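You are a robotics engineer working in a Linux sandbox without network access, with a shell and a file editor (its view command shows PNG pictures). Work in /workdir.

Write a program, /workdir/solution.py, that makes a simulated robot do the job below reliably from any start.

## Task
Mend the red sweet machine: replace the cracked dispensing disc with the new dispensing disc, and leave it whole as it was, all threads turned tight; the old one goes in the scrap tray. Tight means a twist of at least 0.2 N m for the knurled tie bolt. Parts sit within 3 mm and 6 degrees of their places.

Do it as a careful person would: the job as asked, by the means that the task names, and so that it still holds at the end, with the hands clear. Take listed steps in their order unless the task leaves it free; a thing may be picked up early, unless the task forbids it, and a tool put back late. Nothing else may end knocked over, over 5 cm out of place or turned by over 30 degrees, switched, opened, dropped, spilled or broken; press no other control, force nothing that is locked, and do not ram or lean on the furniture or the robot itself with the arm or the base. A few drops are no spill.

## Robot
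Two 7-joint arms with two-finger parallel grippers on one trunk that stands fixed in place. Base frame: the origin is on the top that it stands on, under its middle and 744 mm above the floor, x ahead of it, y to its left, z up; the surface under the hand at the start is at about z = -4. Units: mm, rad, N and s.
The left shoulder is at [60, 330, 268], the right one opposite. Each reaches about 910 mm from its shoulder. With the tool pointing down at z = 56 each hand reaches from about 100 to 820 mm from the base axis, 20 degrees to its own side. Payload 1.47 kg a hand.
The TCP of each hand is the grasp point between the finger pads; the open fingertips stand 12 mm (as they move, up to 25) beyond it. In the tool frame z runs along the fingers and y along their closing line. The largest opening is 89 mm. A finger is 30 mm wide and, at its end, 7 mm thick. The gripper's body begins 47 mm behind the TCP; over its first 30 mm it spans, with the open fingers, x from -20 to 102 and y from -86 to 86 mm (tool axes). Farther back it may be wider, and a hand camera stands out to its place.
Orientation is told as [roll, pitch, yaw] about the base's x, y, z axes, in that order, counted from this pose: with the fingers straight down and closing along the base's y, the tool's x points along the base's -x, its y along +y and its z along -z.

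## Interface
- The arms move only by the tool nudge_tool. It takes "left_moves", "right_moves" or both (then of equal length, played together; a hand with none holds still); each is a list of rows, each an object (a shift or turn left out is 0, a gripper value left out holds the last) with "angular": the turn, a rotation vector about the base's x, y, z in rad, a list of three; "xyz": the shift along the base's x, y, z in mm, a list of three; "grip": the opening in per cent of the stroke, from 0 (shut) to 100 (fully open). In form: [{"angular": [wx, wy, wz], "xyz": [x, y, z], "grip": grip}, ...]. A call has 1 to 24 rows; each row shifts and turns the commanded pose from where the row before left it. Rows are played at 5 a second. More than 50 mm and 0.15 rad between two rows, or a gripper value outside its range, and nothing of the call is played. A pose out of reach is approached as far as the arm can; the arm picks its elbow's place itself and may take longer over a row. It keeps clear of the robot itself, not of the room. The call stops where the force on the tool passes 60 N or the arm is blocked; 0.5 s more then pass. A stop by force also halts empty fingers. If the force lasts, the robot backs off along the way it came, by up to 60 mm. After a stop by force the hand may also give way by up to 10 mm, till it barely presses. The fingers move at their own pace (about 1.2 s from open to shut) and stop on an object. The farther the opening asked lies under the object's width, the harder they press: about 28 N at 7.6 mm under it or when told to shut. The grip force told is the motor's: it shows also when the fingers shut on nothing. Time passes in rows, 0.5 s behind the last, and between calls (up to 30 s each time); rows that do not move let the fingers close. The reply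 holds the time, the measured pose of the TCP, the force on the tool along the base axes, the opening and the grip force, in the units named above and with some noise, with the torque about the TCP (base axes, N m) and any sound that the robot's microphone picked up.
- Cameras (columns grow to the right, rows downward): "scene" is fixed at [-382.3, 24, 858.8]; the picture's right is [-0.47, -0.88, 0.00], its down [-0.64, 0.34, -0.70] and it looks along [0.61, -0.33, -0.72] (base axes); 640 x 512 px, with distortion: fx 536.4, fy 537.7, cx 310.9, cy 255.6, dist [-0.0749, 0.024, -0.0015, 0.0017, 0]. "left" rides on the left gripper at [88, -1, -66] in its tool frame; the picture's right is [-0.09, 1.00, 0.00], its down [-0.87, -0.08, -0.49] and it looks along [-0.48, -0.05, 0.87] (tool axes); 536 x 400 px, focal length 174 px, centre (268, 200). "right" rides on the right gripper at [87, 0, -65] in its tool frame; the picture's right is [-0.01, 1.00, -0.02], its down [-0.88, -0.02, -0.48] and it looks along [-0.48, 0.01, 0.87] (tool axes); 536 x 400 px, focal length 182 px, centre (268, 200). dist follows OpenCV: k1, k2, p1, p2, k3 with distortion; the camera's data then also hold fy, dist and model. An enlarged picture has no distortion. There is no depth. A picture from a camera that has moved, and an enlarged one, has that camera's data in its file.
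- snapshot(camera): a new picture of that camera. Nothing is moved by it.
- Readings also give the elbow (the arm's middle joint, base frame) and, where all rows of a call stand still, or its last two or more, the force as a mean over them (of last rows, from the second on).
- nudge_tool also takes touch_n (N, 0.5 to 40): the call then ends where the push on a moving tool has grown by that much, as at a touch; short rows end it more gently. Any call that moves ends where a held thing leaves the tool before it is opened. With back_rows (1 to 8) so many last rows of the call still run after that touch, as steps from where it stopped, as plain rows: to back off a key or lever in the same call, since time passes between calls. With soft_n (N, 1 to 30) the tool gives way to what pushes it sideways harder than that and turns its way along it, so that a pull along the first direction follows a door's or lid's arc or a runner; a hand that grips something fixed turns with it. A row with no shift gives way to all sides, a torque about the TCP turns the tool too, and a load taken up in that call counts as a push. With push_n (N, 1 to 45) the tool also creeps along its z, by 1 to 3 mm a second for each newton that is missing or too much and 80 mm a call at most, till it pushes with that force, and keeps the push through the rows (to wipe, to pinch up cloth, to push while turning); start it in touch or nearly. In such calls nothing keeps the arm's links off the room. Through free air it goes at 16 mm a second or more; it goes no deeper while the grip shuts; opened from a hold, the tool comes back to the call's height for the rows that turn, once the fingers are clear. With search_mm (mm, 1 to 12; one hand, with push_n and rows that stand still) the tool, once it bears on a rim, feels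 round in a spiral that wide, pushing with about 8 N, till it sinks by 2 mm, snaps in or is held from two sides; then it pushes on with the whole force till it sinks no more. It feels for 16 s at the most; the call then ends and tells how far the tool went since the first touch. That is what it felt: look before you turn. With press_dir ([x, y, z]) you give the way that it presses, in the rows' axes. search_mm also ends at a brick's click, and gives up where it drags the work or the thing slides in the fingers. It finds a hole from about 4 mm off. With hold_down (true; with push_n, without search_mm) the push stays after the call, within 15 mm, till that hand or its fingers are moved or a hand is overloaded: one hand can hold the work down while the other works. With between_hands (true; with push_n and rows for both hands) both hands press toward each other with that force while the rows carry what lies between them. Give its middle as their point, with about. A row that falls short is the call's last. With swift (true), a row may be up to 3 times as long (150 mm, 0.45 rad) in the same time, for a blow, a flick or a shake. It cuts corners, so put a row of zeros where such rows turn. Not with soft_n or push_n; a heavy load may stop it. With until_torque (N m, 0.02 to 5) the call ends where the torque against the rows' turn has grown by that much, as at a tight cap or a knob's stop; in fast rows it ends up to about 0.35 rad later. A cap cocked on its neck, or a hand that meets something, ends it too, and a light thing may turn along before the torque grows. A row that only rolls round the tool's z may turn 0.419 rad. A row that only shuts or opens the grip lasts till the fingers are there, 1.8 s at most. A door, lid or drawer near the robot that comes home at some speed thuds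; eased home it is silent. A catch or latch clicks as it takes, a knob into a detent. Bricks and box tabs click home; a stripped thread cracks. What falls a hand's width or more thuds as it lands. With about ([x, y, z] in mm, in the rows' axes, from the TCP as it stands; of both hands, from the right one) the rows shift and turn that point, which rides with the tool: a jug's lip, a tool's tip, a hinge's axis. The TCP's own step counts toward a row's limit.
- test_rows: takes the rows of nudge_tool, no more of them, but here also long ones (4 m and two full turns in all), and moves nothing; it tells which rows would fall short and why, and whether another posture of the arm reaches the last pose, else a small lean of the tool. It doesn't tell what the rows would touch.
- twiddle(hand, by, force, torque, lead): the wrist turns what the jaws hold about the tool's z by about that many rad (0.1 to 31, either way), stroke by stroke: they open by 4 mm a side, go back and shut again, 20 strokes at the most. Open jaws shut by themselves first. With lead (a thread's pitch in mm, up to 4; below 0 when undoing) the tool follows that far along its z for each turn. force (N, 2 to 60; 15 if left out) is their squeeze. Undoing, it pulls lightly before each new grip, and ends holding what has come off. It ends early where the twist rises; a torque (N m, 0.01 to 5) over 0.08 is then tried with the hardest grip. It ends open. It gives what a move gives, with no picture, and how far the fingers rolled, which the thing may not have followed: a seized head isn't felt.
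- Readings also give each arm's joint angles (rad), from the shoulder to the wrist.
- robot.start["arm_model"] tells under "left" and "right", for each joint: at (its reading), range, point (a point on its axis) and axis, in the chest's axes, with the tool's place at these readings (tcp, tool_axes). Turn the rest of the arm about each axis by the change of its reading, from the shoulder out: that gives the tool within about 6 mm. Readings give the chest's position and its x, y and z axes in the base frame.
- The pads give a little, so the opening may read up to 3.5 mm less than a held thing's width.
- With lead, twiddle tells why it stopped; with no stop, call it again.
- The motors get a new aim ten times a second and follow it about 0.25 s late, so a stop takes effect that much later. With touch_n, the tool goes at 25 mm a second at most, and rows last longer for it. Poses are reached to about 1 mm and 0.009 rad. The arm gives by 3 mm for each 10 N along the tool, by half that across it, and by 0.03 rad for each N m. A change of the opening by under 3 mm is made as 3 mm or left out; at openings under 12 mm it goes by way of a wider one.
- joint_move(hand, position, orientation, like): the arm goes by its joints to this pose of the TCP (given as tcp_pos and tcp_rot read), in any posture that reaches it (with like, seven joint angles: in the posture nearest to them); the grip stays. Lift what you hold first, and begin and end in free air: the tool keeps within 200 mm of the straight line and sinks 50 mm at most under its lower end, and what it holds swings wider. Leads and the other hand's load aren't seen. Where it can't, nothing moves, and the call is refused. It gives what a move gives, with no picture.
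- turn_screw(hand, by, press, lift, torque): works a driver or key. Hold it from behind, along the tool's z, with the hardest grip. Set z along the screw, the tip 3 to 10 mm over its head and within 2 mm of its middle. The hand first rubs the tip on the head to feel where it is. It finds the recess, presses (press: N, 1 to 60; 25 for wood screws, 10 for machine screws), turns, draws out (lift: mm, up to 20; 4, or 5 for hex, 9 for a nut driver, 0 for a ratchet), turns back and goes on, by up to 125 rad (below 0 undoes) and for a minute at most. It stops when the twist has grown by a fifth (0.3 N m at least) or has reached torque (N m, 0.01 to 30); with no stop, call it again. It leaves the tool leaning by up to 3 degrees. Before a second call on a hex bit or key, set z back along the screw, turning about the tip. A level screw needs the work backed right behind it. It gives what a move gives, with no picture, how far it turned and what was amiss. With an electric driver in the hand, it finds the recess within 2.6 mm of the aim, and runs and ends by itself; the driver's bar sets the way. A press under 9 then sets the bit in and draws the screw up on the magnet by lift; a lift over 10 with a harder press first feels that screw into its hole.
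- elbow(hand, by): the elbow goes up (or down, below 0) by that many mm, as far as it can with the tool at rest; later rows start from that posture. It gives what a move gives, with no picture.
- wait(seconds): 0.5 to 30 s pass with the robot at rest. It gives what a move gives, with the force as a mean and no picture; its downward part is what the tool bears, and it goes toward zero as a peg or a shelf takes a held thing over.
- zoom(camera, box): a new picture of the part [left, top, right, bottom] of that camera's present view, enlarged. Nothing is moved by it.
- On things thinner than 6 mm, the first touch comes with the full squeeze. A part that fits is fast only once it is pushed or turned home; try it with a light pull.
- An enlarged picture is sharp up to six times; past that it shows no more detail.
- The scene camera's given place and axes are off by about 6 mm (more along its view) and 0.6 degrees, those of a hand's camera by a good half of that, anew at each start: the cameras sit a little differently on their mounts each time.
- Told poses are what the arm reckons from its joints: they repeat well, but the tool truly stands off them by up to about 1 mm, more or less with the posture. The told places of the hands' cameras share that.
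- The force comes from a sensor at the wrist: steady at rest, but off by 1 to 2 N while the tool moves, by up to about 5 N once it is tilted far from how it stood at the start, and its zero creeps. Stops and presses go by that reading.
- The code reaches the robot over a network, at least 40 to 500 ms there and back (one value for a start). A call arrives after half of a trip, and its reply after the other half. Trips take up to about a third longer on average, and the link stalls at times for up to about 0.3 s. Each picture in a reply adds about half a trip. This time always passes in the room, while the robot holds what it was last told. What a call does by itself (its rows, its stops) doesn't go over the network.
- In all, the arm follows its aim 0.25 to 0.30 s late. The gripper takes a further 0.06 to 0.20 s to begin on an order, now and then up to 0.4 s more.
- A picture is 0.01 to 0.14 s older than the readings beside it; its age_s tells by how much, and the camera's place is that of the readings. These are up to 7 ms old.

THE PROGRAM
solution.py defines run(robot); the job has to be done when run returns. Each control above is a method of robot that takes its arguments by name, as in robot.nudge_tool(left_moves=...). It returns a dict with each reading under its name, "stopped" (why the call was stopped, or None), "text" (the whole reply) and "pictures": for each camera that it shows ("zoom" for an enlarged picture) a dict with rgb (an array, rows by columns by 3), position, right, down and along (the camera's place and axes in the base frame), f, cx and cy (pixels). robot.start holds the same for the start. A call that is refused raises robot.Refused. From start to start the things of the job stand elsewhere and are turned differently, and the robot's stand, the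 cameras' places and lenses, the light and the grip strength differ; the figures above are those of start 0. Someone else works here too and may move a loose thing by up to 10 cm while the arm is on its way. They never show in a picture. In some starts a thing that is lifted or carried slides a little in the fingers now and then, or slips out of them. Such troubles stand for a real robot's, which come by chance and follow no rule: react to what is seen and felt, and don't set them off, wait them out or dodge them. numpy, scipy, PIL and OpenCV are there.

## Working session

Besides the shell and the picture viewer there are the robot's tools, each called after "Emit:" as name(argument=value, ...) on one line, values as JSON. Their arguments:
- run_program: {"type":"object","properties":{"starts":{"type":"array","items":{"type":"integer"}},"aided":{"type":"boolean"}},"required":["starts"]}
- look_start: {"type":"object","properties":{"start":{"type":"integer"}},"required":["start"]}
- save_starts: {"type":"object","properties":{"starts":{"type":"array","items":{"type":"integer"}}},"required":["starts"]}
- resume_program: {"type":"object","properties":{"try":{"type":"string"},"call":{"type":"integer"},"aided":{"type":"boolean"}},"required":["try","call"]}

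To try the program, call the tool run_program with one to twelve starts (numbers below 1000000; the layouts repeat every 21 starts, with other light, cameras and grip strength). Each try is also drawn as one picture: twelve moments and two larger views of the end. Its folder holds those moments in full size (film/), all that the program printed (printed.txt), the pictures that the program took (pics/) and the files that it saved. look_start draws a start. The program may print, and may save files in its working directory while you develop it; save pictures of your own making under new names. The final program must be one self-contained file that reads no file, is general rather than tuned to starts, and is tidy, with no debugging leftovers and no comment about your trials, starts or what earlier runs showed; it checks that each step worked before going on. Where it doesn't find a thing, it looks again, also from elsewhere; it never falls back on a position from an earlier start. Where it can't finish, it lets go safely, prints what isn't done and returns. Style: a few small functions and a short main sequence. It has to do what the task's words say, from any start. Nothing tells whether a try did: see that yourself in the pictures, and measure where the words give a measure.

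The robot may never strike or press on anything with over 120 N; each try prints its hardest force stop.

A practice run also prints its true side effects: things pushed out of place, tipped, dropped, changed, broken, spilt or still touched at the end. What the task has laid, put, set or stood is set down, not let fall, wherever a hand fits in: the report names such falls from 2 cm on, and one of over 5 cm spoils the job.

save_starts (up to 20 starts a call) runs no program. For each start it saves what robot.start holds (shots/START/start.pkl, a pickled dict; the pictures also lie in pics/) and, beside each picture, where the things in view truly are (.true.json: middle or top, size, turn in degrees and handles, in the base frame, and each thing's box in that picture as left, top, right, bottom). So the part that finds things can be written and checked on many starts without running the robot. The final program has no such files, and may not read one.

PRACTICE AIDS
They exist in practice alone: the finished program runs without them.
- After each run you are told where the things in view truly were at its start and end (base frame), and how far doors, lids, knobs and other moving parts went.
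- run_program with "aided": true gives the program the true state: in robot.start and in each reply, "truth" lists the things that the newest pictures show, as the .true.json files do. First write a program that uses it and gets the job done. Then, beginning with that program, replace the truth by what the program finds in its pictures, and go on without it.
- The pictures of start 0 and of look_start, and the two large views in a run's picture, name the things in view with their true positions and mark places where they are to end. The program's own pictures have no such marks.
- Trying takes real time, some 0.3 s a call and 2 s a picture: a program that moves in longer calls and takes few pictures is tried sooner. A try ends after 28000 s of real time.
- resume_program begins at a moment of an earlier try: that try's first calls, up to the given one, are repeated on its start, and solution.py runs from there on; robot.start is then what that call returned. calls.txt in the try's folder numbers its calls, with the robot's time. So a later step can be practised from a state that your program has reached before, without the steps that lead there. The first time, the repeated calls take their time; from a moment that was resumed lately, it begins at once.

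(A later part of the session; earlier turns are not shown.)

```bash
cd /workdir && wc -l src/* && cat src/a_head.py src/b_shapes.py src/c_vision.py
```

```text
   69 src/a_head.py
  178 src/b_shapes.py
  131 src/c_vision.py
  169 src/d_arm.py
  146 src/e_plan.py
  216 src/f_find.py
  295 src/g_work.py
   49 src/h_main.py
 1253 total
"""Mend the red sweet machine: take it apart, swap the dispensing disc, build it up again.

Lengths are in mm and angles in rad. A pose is a 4 x 4 matrix in the base frame.
"""
from contextlib import suppress
from dataclasses import dataclass
from itertools import product

import cv2
import numpy as np
from numpy.linalg import inv, norm
from scipy.optimize import least_squares
from scipy.sparse.csgraph import dijkstra
from scipy.spatial.transform import Rotation

PI = np.pi
UP = np.array([0., 0., 1.])
DOWN = np.diag([-1., 1., -1., 1.])
SIDES = ("left", "right")
TABLE = np.array([650, 420])  # half its length and depth
THREAD = 5.5  # how far the tie bolt screws in; its pitch is 1 mm
TIGHT = .2  # N m
HOLD_DOWN = 9  # the push (N) that keeps the machine from turning with the bolt
rng = np.random.default_rng(0)


class Trouble(Exception):
    """A step did not work."""


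class Refusal(Trouble):
    """A move could not be made."""


def frame(place=(0, 0, 0), turn=(0, 0, 0)):
    pose = np.eye(4)
    pose[:3, :3], pose[:3, 3] = Rotation.from_rotvec(turn).as_matrix(), place
    return pose


def spin(angle):
    return frame(turn=angle * UP)


def lean(angle):
    return frame(turn=(0, angle, 0))


def around(count):
    return np.linspace(0, 2 * PI, count, endpoint=False)


def raised(pose, height):
    return frame(height * UP) @ pose


def moved(points, pose):
    return points @ pose[:3, :3].T.astype(points.dtype) + pose[:3, 3].astype(points.dtype)


def yaw_of(pose):
    return np.arctan2(-pose[0, 1], pose[1, 1])


def apart(a, b):
    """Level distance between two poses."""
    return norm(a[..., :2, 3] - b[..., :2, 3], axis=-1)


# ---------------------------------------------------------------- what the things look like
# An outline is a list of edge points: place, direction of the edge, side from which it shows.

def ring(radius, z, facing=0, at=(0, 0)):
    """A level circle that shows from above (facing 0), from outside (1) or from inside (-1)."""
    angles = around(int(10 + radius * .8))
    out = np.stack([np.cos(angles), np.sin(angles), 0 * angles], 1)
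    return np.stack([radius * out + (*at, z), np.cross(UP, out), facing * out + (not facing) * UP], 1)


def rings(*circles):
    return np.vstack([ring(*circle) for circle in circles])


def lines(corners, gap, facing=UP):
    """Straight edges from corner to corner."""
    edges = []
    for a, b in zip(np.array(corners[:-1], float), corners[1:]):
        count = max(2, round(norm(b - a) / gap))
        edges += [(a + (b - a) * (k + .5) / count, (b - a) / norm(b - a), facing) for k in range(count)]
    return np.array(edges)


def oblong(x, y, z, gap):
    return lines([(x, y, z), (-x, y, z), (-x, -y, z), (x, -y, z), (x, y, z)], gap)


def placed(outline, pose):
    edges = outline @ pose[:3, :3].T
    edges[:, 0] += pose[:3, 3]
    return edges


def holes(radius, z, out, angles):
    return np.vstack([placed(ring(radius, z, at=(0, -out)), spin(angle)) for angle in angles])


def block(middle, half, radius=0, turn=(0, 0, 0)):
    """A solid to keep clear of: a box whose upright edges are rounded outward by `radius`."""
    return frame(middle, turn), np.float32(half), radius


def drum(radius, foot, top):
    return block((0, 0, (foot + top) / 2), (0, 0, (top - foot) / 2), radius)


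def pinches(out, top, floor, angles, tilts):
    """Poses of the fingertips on a rim or stud `out` from a part's axis, reaching down to `floor`."""
    return np.array([spin(angle) @ frame((0, -out, top)) @ spin(flip) @ lean(tilt) @ DOWN
                     @ frame(UP * (top - floor - 14 * abs(np.sin(tilt))) / np.cos(tilt))
                     for angle, flip, tilt in product(angles, (0, PI) if out else (0,), tilts)])


def bites(radius, z):
    """Poses of the fingertips on both faces of a flat rim, on its -x side."""
    return np.array([frame((6 - radius, 0, z)) @ lean(slant - PI / 2) @ DOWN @ spin(flip) @ frame(8 * UP)
                     for slant, flip in product((0, .35, .7), (PI / 2, -PI / 2))])


@dataclass(eq=False)
class Thing:
    """Something in the room. Its measures are those of middling size, and `size` scales them."""
    name: str
    outline: np.ndarray
    blocks: list
    repeat: float = 0  # the turn after which it looks the same again; 0 for a round thing
    pose: np.ndarray = None
    size: float = 1
    least: float = .2  # the agreement from which it counts as seen
    loose: float = .8  # how closely it keeps to its outline
    rest: tuple = (0, 0)  # its height and lean when it lies on the table
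    askew: bool = False  # it has come to lie otherwise

    def lying(self, place, yaw):
        return frame(place + self.rest[0] * self.size * UP) @ spin(yaw) @ lean(self.rest[1])

    def edges(self, pose=None):
        return placed(self.outline * self.size, self.pose if pose is None else pose)

    def distance(self, points):
        """How far points are from it; below 0 inside."""
        gaps = []
        for middle, half, radius in self.blocks:
            x, y, z = np.moveaxis(abs(moved(moved(points, inv(self.pose)) / self.size, inv(middle))) - half, -1, 0)
            side = np.hypot(np.maximum(x, 0), np.maximum(y, 0)) + np.minimum(np.maximum(x, y), 0) - radius
            gaps.append(np.hypot(np.maximum(side, 0), np.maximum(z, 0)) + np.minimum(np.maximum(side, z), 0))
        return np.min(gaps, 0) * self.size


@dataclass(eq=False)
class Part(Thing):
    """A part of the machine."""
    seat: float = 0  # its height over the table when it is fitted
    rise: float = 0  # how far it has to rise to come free
    holds: list = ()  # (width, fingertip poses): the usual hold, and one for when it is upturned
    underside: list = ()  # its outline from below, where that is unlike the one from above
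    yaw: float = 0  # how it was turned in the machine
    lost: bool = False
    upturned: bool = False
    held: np.ndarray = None  # its pose in the tool frame while it is carried

    @property
    def width(self):
        return self.holds[self.upturned][0] * self.size

    @property
    def opening(self):
        return max(32 if self.askew else 24, self.width + 13)

    @property
    def lift(self):
        return max(115, self.rise * self.size + 22)

    @property
    def grasps(self):
        """The tool's poses in the part's frame."""
        poses = self.holds[self.upturned][1].copy()
        poses[:, :3, 3] *= self.size
        return poses @ frame(-fingertip(self.width) * UP)

    def backed(self, poses, distance):
        """Tool poses drawn back from it: upward, or along the fingers where it lies askew."""
        return poses @ frame(-distance * UP) if self.askew else raised(poses, distance)

    def balls(self, pose):
        """Small balls over its surface."""
        points = [moved(placed(ring(radius, z)[::5], middle)[:, 0] * self.size, pose)
                  for middle, half, radius in self.blocks for z in np.linspace(-1, 1, 2 + int(half[2] / 20)) * half[2]]
        return np.pad(np.vstack(points), ((0, 0), (0, 1)), constant_values=3)


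def machine_parts():
    """The bolt, lid, globe, collar, brush plate and the two discs."""
    tilts = (0, -.3, .3, -.55, .55, .75)
    sides = [lines([(0, y * sign, low), (0, y * sign, high)], 4, (-1, 0, 0))
             for y, low, high in ((3, -123, -2), (14.5, 1, 15)) for sign in (1, -1)]
    knob, shaft = (frame(z * UP) @ lean(tilt) @ DOWN @ frame(6.5 * UP)[None] for z, tilt in ((8, -.87), (-90, -2.2)))
    disc = dict(outline=np.vstack([rings((40.5, 11.7), (12.8, 28.4), (8.1, 28.4)), holes(10.1, 11.7, 27, around(3))]),
                blocks=[drum(41, 0, 12), drum(13, 12, 29)], repeat=2 * PI / 3, seat=83.2, rise=31,
                holds=[(24.5, pinches(0, 31, 15, around(12), tilts)), (11.7, bites(40.5, 6))])
    return (
        Part("tie bolt", np.vstack([rings((14.3, 16), (14.3, 16, 1), (14.3, 0, 1), (3, -103.5, 1), (2.2, -122.6, 1)), *sides]),
             [drum(15, 0, 16), drum(3, -123, 0)], 2 * PI, seat=222.3 + THREAD, rise=118, rest=(14.5, 1.476),
             holds=[(29.2, knob), (6, shaft)]),
        Part("lid", rings((56.75, 10.8), (13.7, 38.5), (5.2, 38.5)), [drum(57, 0, 22), drum(14, 22, 39)], seat=183.8, rise=8,
             holds=[(26, pinches(0, 41, 27.5, around(12), tilts[:3])), (14, bites(56.75, 14))]),
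        Part("globe", rings((51, 83), (54, 83), (54, 71, 1), (51, 71, -1), (61.5, 54), (61.5, 29, 1), (51, 12, 1), (51, 0, -1)),
             [drum(62, 0, 83)], least=.13, seat=107.8, rise=15, holds=[(3.8, pinches(51.6, 84, 73.5, around(12), tilts[:3]))]),
        Part("collar", rings((58.85, 33.3), (56.25, 33.3), (43, 24.3), (58.85, 0, 1)), [drum(59, 0, 34)], seat=83.3, rise=40,
             underside=[placed(rings((58.85, 0), (52, 0), (43, -22)), lean(PI))],
             holds=[(17, pinches(49.5, 33, 19, (-2.3, -1.9, -1.5, 1.5, 1.9, 2.3), tilts[:3])),
                    (8, lean(PI) @ pinches(55, 0, -14, [PI / 2], [0]))]),
        Part("brush plate", np.vstack([rings((45.8, 4), (14, 4)), holes(10.5, 4, 28.85, (-1.92, 1.92)),
                                       placed(oblong(12.4, 8.8, 25.6, 4), frame((0, -29.9, 0)))]), [drum(46, 0, 26)],
             2 * PI, seat=96.8, rise=15, holds=[(17, pinches(29.9, 26, 16, [0], tilts[:5])), (4, bites(45.8, 2))]),
        Part("cracked disc", **disc), Part("new disc", **disc))


def furnishings():
    """The table, wall, leaflet, scrap tray, bolt stand, machine body and the robot's own fixed parts."""
    board = [(-215, -99, 0), (215, -99, 0), (215, 54, 272), (-215, 54, 272), (-215, -99, 0)]
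    rulings = [lines([(-200, y, z), (200, y, z)], 50, (0, -.87, .5)) for y, z in ((-52, 87), (-4, 165))]
    flank = lines([(33, -33, 62), (33, -33, 0), (33, 33, 0), (33, 33, 62)], 20, (1, 0, 0))
    neighbours = [lines([(x, -380, 0), (x, 380, 0)], 50) for x in (-710, 710)]
    return (
        Thing("table", np.vstack([oblong(*TABLE, 0, 35), *neighbours]), [block((0, 0, -500), (3e3, 3e3, 500))], PI, least=.15),
        Thing("wall", None, [block((0, 895, 0), (3e3, 500, 3e3))] + [block((x, 0, 0), (500, 420, 300)) for x in (-1300, 1300)]),
        Thing("leaflet", np.vstack([lines(board, 30), *rulings]),
              [block((0, -18, 134), (228, 18, 170), turn=(-.51, 0, 0)), block((0, 45, 70), (228, 70, 80))], 2 * PI),
        Thing("scrap tray", oblong(75, 65, 30, 12), [block((0, 0, 16), (70, 60, 16), 10)], PI, least=.26, loose=6),
        Thing("bolt stand", np.vstack([oblong(33, 33, 62, 8)] + [placed(flank, spin(angle)) for angle in around(4)]),
              [drum(55, 0, 75)], PI / 2),
        Thing("machine", rings((56.75, 194.6), (14.3, 238.3)), [drum(98, 0, 70), drum(78, 0, 84), drum(51, 84, 106)]),
        Thing("robot", None, [drum(54, 0, 100), block((-15, 0, 115), (45, 18, 42), 18),
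                              block((-135, 0, 610), (0, 0, 520), 26, (0, -.264, 0))]
              + [block((60, y, 0), (80, 70, 8)) for y in (-330, 330)], pose=np.eye(4)))


# ---------------------------------------------------------------- seeing

class View:
    """A hand camera's picture, with its edges sorted by direction."""
    BINS = 16

    def __init__(self, picture):
        self.rgb, self.f, self.centre = picture["rgb"], picture["f"], (picture["cx"], picture["cy"])
        axes = np.transpose([picture[key] for key in ("right", "down", "along")])
        self.pose = frame(picture["position"], Rotation.from_matrix(axes).as_rotvec())
        self.tone = cv2.GaussianBlur(np.sqrt(self.rgb + np.float32(4)), (0, 0), .9)
        dx, dy = (cv2.Sobel(self.tone, -1, *order) for order in ((1, 0), (0, 1)))
        slope = np.sqrt((dx * dx + dy * dy).sum(2))
        self.grain = max(.25, np.median(slope[slope > .01]))
        crest = cv2.Canny(*(np.int16(d * 100 / self.grain) for d in (dx, dy)), 100, 200, L2gradient=True) > 0
        self.strength = crest * slope / (slope + 2 * self.grain)
        self.heading = np.arctan2(2 * (dx * dy).sum(2), (dx * dx - dy * dy).sum(2)) / 2 + PI / 2
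        self.clear = np.pad(np.ones(np.subtract(slope.shape, 4), bool), 2)

    def hide(self, centres, radii):
        """Mask what these balls cover."""
        rows, columns = np.indices(self.clear.shape)
        rays = np.dstack([columns - self.centre[0], rows - self.centre[1], np.full(rows.shape, self.f)])
        centres = moved(centres, inv(self.pose))
        reach = rays / norm(rays, axis=2, keepdims=True) @ centres.T
        self.clear &= (reach < np.sqrt((centres ** 2).sum(1) - radii ** 2)).all(2)
        self.strength *= self.clear

    def project(self, points):
        local = moved(points, inv(self.pose))
        return local[..., :2] * (self.f / np.maximum(local[..., 2:], 1e-3)) + np.float32(self.centre)

    def trace(self, edges):
        """Pixels and picture directions of edge points, and which of them can be seen."""
        points, ways, facing = np.moveaxis(edges, -2, 0)
        pixels = self.project(points)
        ways = self.project(points + ways) - pixels
        pixels = np.clip(pixels, 0, np.float32(self.clear.shape[::-1]) - 1)
        seen = self.clear[pixels[..., 1].astype(int), pixels[..., 0].astype(int)]
        return pixels, ways, seen & (np.einsum("...i,...i", np.float32(self.pose[:3, 3]) - points, facing) >= 0)

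    def evidence(self, slack):
        """For each direction and pixel: is there such an edge within `slack` pixels, more than by chance?"""
        size = 2 * round(slack) + 1
        maps = []
        for k in range(self.BINS):
            edges = self.strength * (np.cos(2 * (self.heading - k * PI / self.BINS)) > .88)
            near = cv2.GaussianBlur(cv2.dilate(edges, np.ones((size, size))), (0, 0), .4 + slack / 2)
            maps.append(near - .8 * cv2.blur(near, (5 * size + 10,) * 2))
        return np.array(maps)


def agreement(views, outline, guesses, slack):
    """How well the outline lies on the pictures' edges, for each guess (place, turn, size)."""
    maps = [v.evidence(slack * v.f / np.median(norm(guesses[:, :3] - v.pose[:3, 3], axis=1))) for v in views]
    scores = []
    for some in np.array_split(np.float32(guesses), 1 + len(guesses) * len(outline) // 50000):
        turns = np.float32(Rotation.from_rotvec(-some[:, 3:6]).as_matrix()) * some[:, 6, None, None]
        edges = (np.float32(outline).reshape(-1, 3) @ turns).reshape(len(some), -1, 3, 3)
        edges[:, :, 0] += some[:, None, :3]
        total = count = 0
        for view, evidence in zip(views, maps):
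            pixels, ways, seen = view.trace(edges)
            bins = np.rint(np.arctan2(ways[..., 1], ways[..., 0]) * (View.BINS / PI)).astype(int) % View.BINS
            pixels = np.rint(pixels).astype(int)
            total += (evidence[bins, pixels[..., 1], pixels[..., 0]] * seen).mean(1)
            count += seen.mean(1)
        scores.append(total / np.maximum(count, min(.6 * len(views), 2.7)))
    return np.concatenate(scores)


def search(views, outline, middle, reach, slack, fine, allowed=None):
    """The pose and size of an outline, within a reach (shift, turn, size) of lying level at `middle`, and the agreement."""
    unit = np.r_[1, 1, 1, [1 / norm(outline[:, 0], axis=1).max()] * 4]
    low, high = np.r_[middle, 0, 0, 0, 1] + np.outer((-1, 1), reach)
    count = 2 * np.prod(np.maximum(1, reach / (slack * unit)))
    guesses = rng.uniform(low, high, (int(np.clip(count, 1000, 400000)), 7))
    if allowed:
        guesses = guesses[allowed(guesses)]
    guesses = guesses[np.argsort(-agreement(views, outline[::max(1, len(outline) // 30)], guesses, slack))]
    for keep, slack in zip((150, 80, 40, 20, 10, 5), np.geomspace(slack, fine, 6)):
        steps = rng.normal(size=(keep, int(np.clip(count / 20, 1800, 9000)) // keep, 7)) * unit * slack * .7
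        steps[:, 0] = 0
        guesses = np.clip(guesses[:keep, None] + steps, low, high)
        scores = agreement(views, outline, guesses.reshape(-1, 7), slack).reshape(keep, -1)
        guesses = guesses[np.arange(keep), scores.argmax(1)][np.argsort(-scores.max(1))]
    return frame(guesses[0, :3], guesses[0, 3:6]), guesses[0, 6], scores.max()


def nearest_edges(view, edges, slack):
    """Look across each edge point for the picture's edge: its pixel, its normal and a weight."""
    pixels, ways, seen = view.trace(edges)
    ways /= norm(ways, axis=1, keepdims=True) + 1e-9
    across = ways[:, ::-1] * (1, -1)
    steps = np.arange(-slack - 1, slack + 1.01, .25)
    spots = np.float32([pixels[:, None] + k * ways[:, None] + steps[:, None] * across[:, None] for k in range(-3, 4)])
    profile = np.mean([cv2.remap(view.tone, s, None, cv2.INTER_LINEAR, None, cv2.BORDER_REPLICATE) for s in spots], 0)
    slope, steps = norm(profile[:, 8:] - profile[:, :-8], axis=2) * 4 / view.grain, steps[4:-4]
    crests = np.pad(slope[:, 1:-1] * (slope[:, 1:-1] >= np.maximum(slope[:, 2:], slope[:, :-2])), ((0, 0), (1, 1)))
    best = (np.sqrt(crests) * np.exp(-(steps / slack) ** 2)).argmax(1)
    return pixels + steps[best, None] * across, across, seen * np.clip(crests[np.arange(len(best)), best] - .7, 0, 1)


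def refine(model, spread, slacks, shown=None):
    """Fit small corrections x, of about the given spread, so that model(x) = [(view, edges)] meets the pictures.

    `shown` is a like list that tells where to look for the edges at first.
    """
    x = np.zeros(len(spread))
    for slack in slacks:
        hits = [nearest_edges(view, edges, slack) for view, edges in shown or model(x * spread)]

        def misses(x):
            return np.concatenate([x] + [weight * ((view.project(edges[:, 0]) - pixels) * across).sum(1)
                                         for (view, edges), (pixels, across, weight) in zip(model(x * spread), hits)])
        x, shown = least_squares(misses, x, loss="cauchy", f_scale=5 if shown else max(.5, slack / 5), max_nfev=20).x, None
    return x * spread


def locate(views, edges, reach, slack=2, fine=.8, allowed=None):
    """The move, within a reach (shift, turn), that brings edges to where pictures show them, and the agreement there."""
    middle = (edges[:, 0].min(0) + edges[:, 0].max(0)) / 2
    edges = placed(edges, frame(-middle))
    best, _, score = search(views, edges, middle, (*reach, 0), slack, fine, allowed)

    def pose(x):
        return frame(x[:3]) @ best @ frame(turn=x[3:])
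    x = refine(lambda x: [(view, placed(edges, pose(x))) for view in views], np.divide(reach, 5), (4, 3, 2))
    return pose(x) @ frame(-middle), score
```

```bash
cd /workdir && cat src/d_arm.py src/e_plan.py
```

```text
# ---------------------------------------------------------------- the arms

def fingertip(opening):
    """How far the fingertips stand beyond the TCP."""
    return np.sqrt(54.7 ** 2 - (opening / 2 - 9) ** 2) - 29.5


def hand_balls(opening):
    """Balls (x, y, z, radius) that fill the fingers, the gripper and its camera, in the tool frame."""
    y, tip = opening / 2, fingertip(opening)
    half = [(x, y + 5, tip - back, 9) for x in (-8, 8) for back in (8, 22, 38)]
    half += [(0, y + 18, tip - 58, 20), (0, y * .8 + 27, -62, 24), (0, 20, -80, 42), (0, 20, -115, 42)]
    pairs = [(x, y * sign, z, radius) for x, y, z, radius in half for sign in (1, -1)]
    return np.array(pairs + [(0, 0, -150, 46), (55, 0, -110, 25), (92, 0, -82, 34)])


FINGERS, IN_SIGHT, HAND = 12, 18, 23  # how many of these are fingers, show in the hand's camera, and are there in all
ELBOW, WRIST = 14, 24  # among the arm's balls
ORDINARY = (-PI, -PI, -2, .45, -PI, -1, -PI), (PI, PI, 2, 4, PI, PI, PI)  # postures that the robot takes as asked
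FOLDED = np.array([[0, 0, 0, PI, 0, 0, 0]])
# Balls that fill the folded right arm: joints before the ball, its place from the shoulder, its radius.
ARM_BALLS = np.array([
    (0, 0, 0, -255, 66), (0, -75, 0, -235, 32), (0, 0, 0, -200, 52), (0, 0, 0, -150, 52), (0, 0, 0, -100, 52),
    (1, 0, 5, -50, 54), (1, 0, 0, 0, 58), (2, 0, 70, 0, 60), (2, 0, 70, 55, 52), (2, 0, 66, 112, 56),
    (2, 0, 0, 115, 54), (2, 0, 0, 160, 50), (3, 0, 0, 205, 50), (3, 25, 5, 255, 52), (3, 52, 12, 293, 56),
    (4, 52, -68, 293, 54), (4, 90, -70, 250, 46), (4, 127, -62, 203, 50), (4, 130, 0, 195, 48), (4, 130, 0, 145, 46),
    (5, 130, 0, 90, 46), (5, 130, -25, 45, 44), (5, 130, -45, 0, 42), (5, 130, -45, -50, 48),
    (6, 130, 18, -50, 48), (6, 206, 0, -30, 50), (6, 206, 0, -85, 46), (6, 206, 0, -130, 46)])


class Linkage:
    """The geometry of one arm."""

    def __init__(self, side, start):
        self.side, self.model = side, {key: np.array(value) for key, value in start["arm_model"][side].items()}
        self.chest = frame(start["chest position"])
        self.chest[:3, :3] = np.transpose(start["chest axes"])
        self.flange = frame(self.model["tcp"], Rotation.from_matrix(self.model["tool_axes"].T).as_rotvec())
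        self.shoulder = self.chest @ frame(self.model["point"][1])
        self.low, self.high = np.clip(self.model["range"].T, *ORDINARY)
        self.links = ARM_BALLS[:, 0].astype(int)
        mirror = (1, 1 if side == "right" else -1, 1)
        balls = np.c_[ARM_BALLS[:, 1:4] * mirror + self.shoulder[:3, 3], np.ones(len(ARM_BALLS))]
        self.riders = inv(self.frames(FOLDED)[0, self.links]) @ balls[..., None]

    def frames(self, postures):
        """The motion of the base and of each link, and last the tool's pose."""
        chain = [np.tile(self.chest, (len(postures), 1, 1))]
        for point, axis, angles in zip(self.model["point"], self.model["axis"], (postures - self.model["at"]).T):
            joint = np.tile(np.eye(4), (len(postures), 1, 1))
            joint[:, :3, :3] = Rotation.from_rotvec(angles[:, None] * axis).as_matrix()
            joint[:, :3, 3] = point - joint[:, :3, :3] @ point
            chain.append(chain[-1] @ joint)
        return np.stack(chain + [chain[-1] @ self.flange], 1)

    def steer(self, postures, poses, rounds):
        """The postures nearest to the given ones that bring the tool to the poses, and whether they do."""
        points = np.c_[self.model["point"], np.ones(7)][..., None]
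        for _ in range(rounds):
            chain = self.frames(postures)
            tools, axes = chain[:, 8], (chain[:, :7, :3, :3] @ self.model["axis"][..., None])[..., 0]
            levers = tools[:, None, :3, 3] - (chain[:, :7, :3] @ points)[..., 0]
            turns = Rotation.from_matrix(poses[..., :3, :3] @ tools[:, :3, :3].swapaxes(1, 2)).as_rotvec()
            error = np.c_[(poses[..., :3, 3] - tools[:, :3, 3]) / 300, turns]
            effect = np.concatenate([np.cross(axes, levers) / 300, axes], 2)
            step = effect @ np.linalg.solve(effect.swapaxes(1, 2) @ effect + 1e-4 * np.eye(6), error[..., None])
            postures = postures + step[..., 0] / np.maximum(1, norm(step, axis=1))
        return postures, norm(error, axis=1) < .01

    def balls(self, postures, hand):
        """Places and radii of the balls that fill the arm and the hand."""
        chain = self.frames(postures)
        arm = (chain[:, self.links, :3] @ self.riders)[..., 0]
        held = hand[:, :3] @ chain[:, 8, :3, :3].swapaxes(1, 2) + chain[:, 8, None, :3, 3]
        return np.float32(np.hstack([arm, held])), np.float32(np.r_[ARM_BALLS[:, 4], hand[:, 3]])


class Arm(Linkage):
    """One arm's controls and readings."""

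    def __init__(self, side, robot):
        super().__init__(side, robot.start)
        self.robot, self.reply, self.load, self.camera_fix = robot, robot.start, None, None
        self.lens = View(robot.start["pictures"][side])
        self.lens.pose = inv(self.tool) @ self.lens.pose

    def read(self, name):
        return np.array(self.reply[f"{self.side}_{name}"])

    @property
    def tool(self):
        return frame(self.read("tcp_pos"), Rotation.from_euler("xyz", self.read("tcp_rot")).as_rotvec()) @ DOWN

    @property
    def posture(self):
        return self.read("joint angles")

    @property
    def opening(self):
        return float(self.read("grip_width"))

    @property
    def holding(self):
        return self.load is not None and self.opening > self.load.width * .4

    @property
    def hand(self):
        balls = hand_balls(self.opening)
        return balls if self.load is None else np.vstack([balls, self.load.balls(self.load.held)])

    def call(self, control, **arguments):
        """Run a control. True if it ended at a touch or a twist that was asked for."""
        try:
            self.reply = getattr(self.robot, control)(**arguments)
        except self.robot.Refused as refusal:
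            raise Refusal(f"a move was refused: {refusal}")
        stop = self.reply["stopped"] or ""
        if self.load and ("left the tool" in stop or not self.holding):
            raise Trouble(f"the {self.load.name} slipped out of the fingers")
        if stop and "asked" not in stop:
            raise Trouble(stop)
        return bool(stop)

    def nudge(self, shift, turn=(0, 0, 0), pace=40, swing=.14, opening=None, **stops):
        """Shift and turn the tool in even rows of at most `pace` and `swing`."""
        count = int(max(norm(shift) / pace, norm(turn) / swing)) + 1
        row = {"xyz": np.divide(shift, count).tolist(), "angular": np.divide(turn, count).tolist()}
        if opening:
            row["grip"] = opening / .89
        return any(self.call("nudge_tool", **{f"{self.side}_moves": [row] * min(24, left)}, **stops)
                   for left in range(count, 0, -24))

    def glide(self, pose, **options):
        turn = Rotation.from_matrix(pose[:3, :3] @ self.tool[:3, :3].T).as_rotvec()
        return self.nudge(pose[:3, 3] - self.tool[:3, 3], turn, **options)

    def grip(self, opening):
        self.load = None
        self.call("nudge_tool", **{f"{self.side}_moves": [{"grip": opening / .89}]})

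    def jump(self, posture):
        """Move by the joints. True if the arm then has this posture."""
        pose = self.frames(posture[None])[0, 8] @ DOWN
        try:
            self.call("joint_move", hand=self.side, position=pose[:3, 3].tolist(), like=posture.tolist(),
                      orientation=Rotation.from_matrix(pose[:3, :3]).as_euler("xyz").tolist())
        except Refusal:
            return False
        return np.ptp(self.balls(np.array([posture, self.posture]), self.hand)[0], axis=0).max() < 35

    def look(self, edges=None, margin=0):
        """A picture from this hand, enlarged around the given edges, with the hand's own shape masked."""
        if edges is None:
            view = View(self.robot.snapshot(camera=self.side)["pictures"][self.side])
        else:
            whole = np.array(self.lens.rgb.shape[1::-1])
            points = np.vstack([edges[:, 0] + margin * way for way in np.r_[np.eye(3), -np.eye(3)]])
            pixels = self.lens.project(moved(points, inv(self.tool)))
            half = whole * np.clip(np.max((np.ptp(pixels, axis=0) + 16) / whole), 1 / 6, 1) / 2
            middle = np.clip((pixels.min(0) + pixels.max(0)) / 2, half, whole - half)
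            box = np.r_[middle - half, middle + half].astype(int).tolist()
            view = View(self.robot.zoom(camera=self.side, box=box)["pictures"]["zoom"])
        if self.camera_fix is not None:
            view.pose = view.pose @ self.camera_fix
        fingers = hand_balls(self.opening)[:IN_SIGHT]
        view.hide(moved(fingers[:, :3], self.tool), fingers[:, 3])
        return view


# ---------------------------------------------------------------- getting about

class Room:
    """The things that are known, and ways for the working arm between them."""

    def __init__(self, robot):
        self.arm, self.idle = (Arm(side, robot) for side in SIDES)
        self.parts, fixed = machine_parts(), furnishings()
        self.bolt, self.lid, self.globe, self.collar, self.plate, self.old, self.new = self.parts
        self.table, self.wall, self.leaflet, self.tray, self.stand, self.machine, _ = fixed
        self.things, self.views = [*fixed, *self.parts], []

    def home(self, part):
        return raised(self.machine.pose, part.seat * part.size) @ spin(part.yaw)

    def fitted(self, part):
        return apart(part.pose, self.machine.pose) < 30

    def pile(self, pose):
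        """The table and what stands on it at this place."""
        loose = self.machine, self.tray, *self.parts
        return [self.table] + [thing for thing in loose if thing.pose is not None and apart(thing.pose, pose) < 50]

    def edge_gap(self, places):
        """How far places are inside the table's edges."""
        return (TABLE - abs(moved(places, inv(self.table.pose))[:, :2])).min(1)

    def distance(self, points, but=()):
        return np.min([thing.distance(points) for thing in self.things
                       if thing.pose is not None and thing is not self.arm.load and thing not in but], 0)

    def clearance(self, postures, hand, touched=()):
        """The working arm's least gap in each posture. Fingers and load may meet the things in `touched`."""
        centres, radii = self.arm.balls(postures, hand)
        links = np.r_[self.arm.links, np.full(len(hand), 8)]
        tips = (links == 8) & ~np.isin(np.arange(len(links)) - len(ARM_BALLS), range(FINGERS, HAND))
        rest = (links > 1) & ~tips
        others, other_radii = self.idle.balls(self.idle.posture[None], self.idle.hand)
        own = separations(centres, radii, centres[:, :len(ARM_BALLS)], radii[:len(ARM_BALLS)])
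        gaps = [self.distance(centres[:, rest]) - radii[rest], self.distance(centres[:, tips], touched) - radii[tips],
                separations(centres, radii, others, other_radii).min(2) - 35,
                centres[:, ELBOW, 2:] - (centres[:, WRIST, 2:] + self.arm.shoulder[2, 3]) / 2,
                own[:, links[:, None] - self.arm.links > 2],
                (np.minimum(postures - self.arm.low, self.arm.high - postures) - .12) * 200]
        return np.hstack(gaps).min(1)

    def entries(self, paths, hand, touched=(), tries=6):
        """For each path of tool poses, the best posture from which the arm can follow it, and its cost (inf if none)."""
        arm, every = self.arm, np.repeat(paths, tries, 0)
        bearing = np.arctan2(*(every[:, 0, 1::-1, 3] - arm.shoulder[1::-1, 3]).T)
        seeds = rng.normal((0, 0, 0, 2, 0, 1.3, 0), (.7, .5, .7, .4, .7, .5, 1.5), (len(every), 7))
        seeds[:, 0] += bearing * arm.model["axis"][0, 2]
        seeds[::tries] = arm.posture
        first, reached = arm.steer(seeds, every[:, 0], 14)
        first = (first + PI) % (2 * PI) - PI
        postures, gaps = first.copy(), np.where(reached, 30., -1)
        for poses in every.swapaxes(0, 1):
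            live = gaps > 0
            if live.any():
                postures[live], reached = arm.steer(postures[live], poses[live], 3)
                gaps[live] = np.minimum(gaps[live], self.clearance(postures[live], hand, touched)) * reached
        costs = norm(first - arm.posture, axis=1) * .3 + abs(first[:, [2, 4]]).sum(1) * .3 + (30 - gaps) / 8
        costs = np.where(gaps > 0, costs, np.inf).reshape(-1, tries)
        return first.reshape(-1, tries, 7)[np.arange(len(paths)), costs.argmin(1)], costs.min(1)

    def route(self, goal, stride):
        """Postures, at most `stride` apart, that lead the working arm clear of everything to the goal."""
        arm, hand = self.arm, self.arm.hand
        ends = np.array([arm.posture, goal])
        for count, spread, needed in ((2, .3, 15), (150, .3, 15), (300, .5, 12), (300, .4, 6), (600, .8, 6), (600, .6, 1)):
            nodes = self.waypoints(ends, count, spread)
            nodes = np.vstack([ends, nodes[self.clearance(nodes, hand) > needed]])
            lengths = norm((nodes[:, None] - nodes) * (1, 1.5, 1, 1, .7, .7, .3), axis=2) + .5
            lengths[lengths > stride], sound = np.inf, set()
            for _ in range(300):
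                before, way = dijkstra(lengths, indices=1, return_predecessors=True)[1], [0]
                while before[way[-1]] >= 0:
                    way.append(before[way[-1]])
                legs = set(zip(way, way[1:]))
                for a, b in legs - sound:
                    if self.passable(nodes[a], nodes[b], hand, needed):
                        sound.add((a, b))
                    else:
                        lengths[a, b] = lengths[b, a] = np.inf
                if legs <= sound:
                    break
            if legs and legs <= sound:
                return nodes[way[1:]]
        raise Refusal("no clear way was found for the arm")

    def waypoints(self, ends, count, spread):
        """Random postures around the way between two, in which a load keeps about the lean that it has at either end."""
        postures = np.linspace(*ends, count) + rng.normal(0, spread, (count, 7))
        poses, level = self.arm.frames(postures)[:, 8], np.repeat(self.arm.frames(ends)[:, 8], count // 2, 0)
        for pose, like in zip(poses, level):
            pose[:3, :3] = (spin(yaw_of(pose) - yaw_of(like)) @ like)[:3, :3]
        return self.arm.steer(postures, poses, 2)[0] if self.arm.load and spread < .6 else postures

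    def passable(self, start, end, hand, needed):
        """Is a joint move clear, but for leaving tight ends, and does the tool stay near the straight line?"""
        postures = np.linspace(start, end, 3 + int(norm(end - start) / .06))
        places, gaps = self.arm.frames(postures)[:, 8, :3, 3], self.clearance(postures, hand)
        ramp = np.arange(len(gaps)) / 2 - 3
        return (norm(places - np.linspace(*places[[0, -1]], len(places)), axis=1).max() < 150
                and places[:, 2].min() > places[[0, -1], 2].min() - 35
                and all(gaps > np.minimum(gaps[0] + ramp, gaps[-1] + ramp[::-1]).clip(None, needed)))

    def travel(self, goal):
        """Go to a posture. Where the robot refuses a leg or takes another posture, go on in shorter legs."""
        for stride in 9, 2.5, 2, 2, 1.7:
            if all(map(self.arm.jump, self.route(goal, stride))):
                return
        raise Refusal("the arm does not take the posture that it needs")

    def visit(self, paths, hand=None, touched=(), extra=0):
        """Go to the start of the handiest of these paths. Gives its number, or None if none can be reached."""
        postures, costs = self.entries(np.array(paths), self.arm.hand if hand is None else hand, touched, 12)
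        while np.isfinite(costs).any():
            best = np.argmin(costs + extra)
            try:
                self.travel(postures[best])
                return best
            except Refusal:
                costs[norm((postures - postures[best])[:, :4], axis=1) < 1] = np.inf

    def stow(self):
        """Bring the working arm up and away from the work."""
        poses = np.array([self.arm.shoulder @ spin(angle) @ frame((out, 0, up)) @ DOWN
                          for angle, out, up in product(around(18), (240, 330), (130, 230))])
        work = [self.machine.pose, self.tray.pose, self.idle.shoulder, self.new.pose]
        nearness = np.min([apart(poses, pose) for pose in work if pose is not None], 0)
        self.visit(poses[:, None], extra=-(np.minimum(nearness, 450) + np.minimum(apart(poses, work[0]), 550)) / 60)

    def swap(self):
        self.arm, self.idle = self.idle, self.arm

    def change_arms(self):
        self.stow()
        self.swap()


def separations(centres, radii, others, other_radii):
    squares = (centres ** 2).sum(2)[..., None] + (others ** 2).sum(2)[:, None] - 2 * centres @ others.swapaxes(1, 2)
    return np.sqrt(abs(squares)) - radii[:, None] - other_radii
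```

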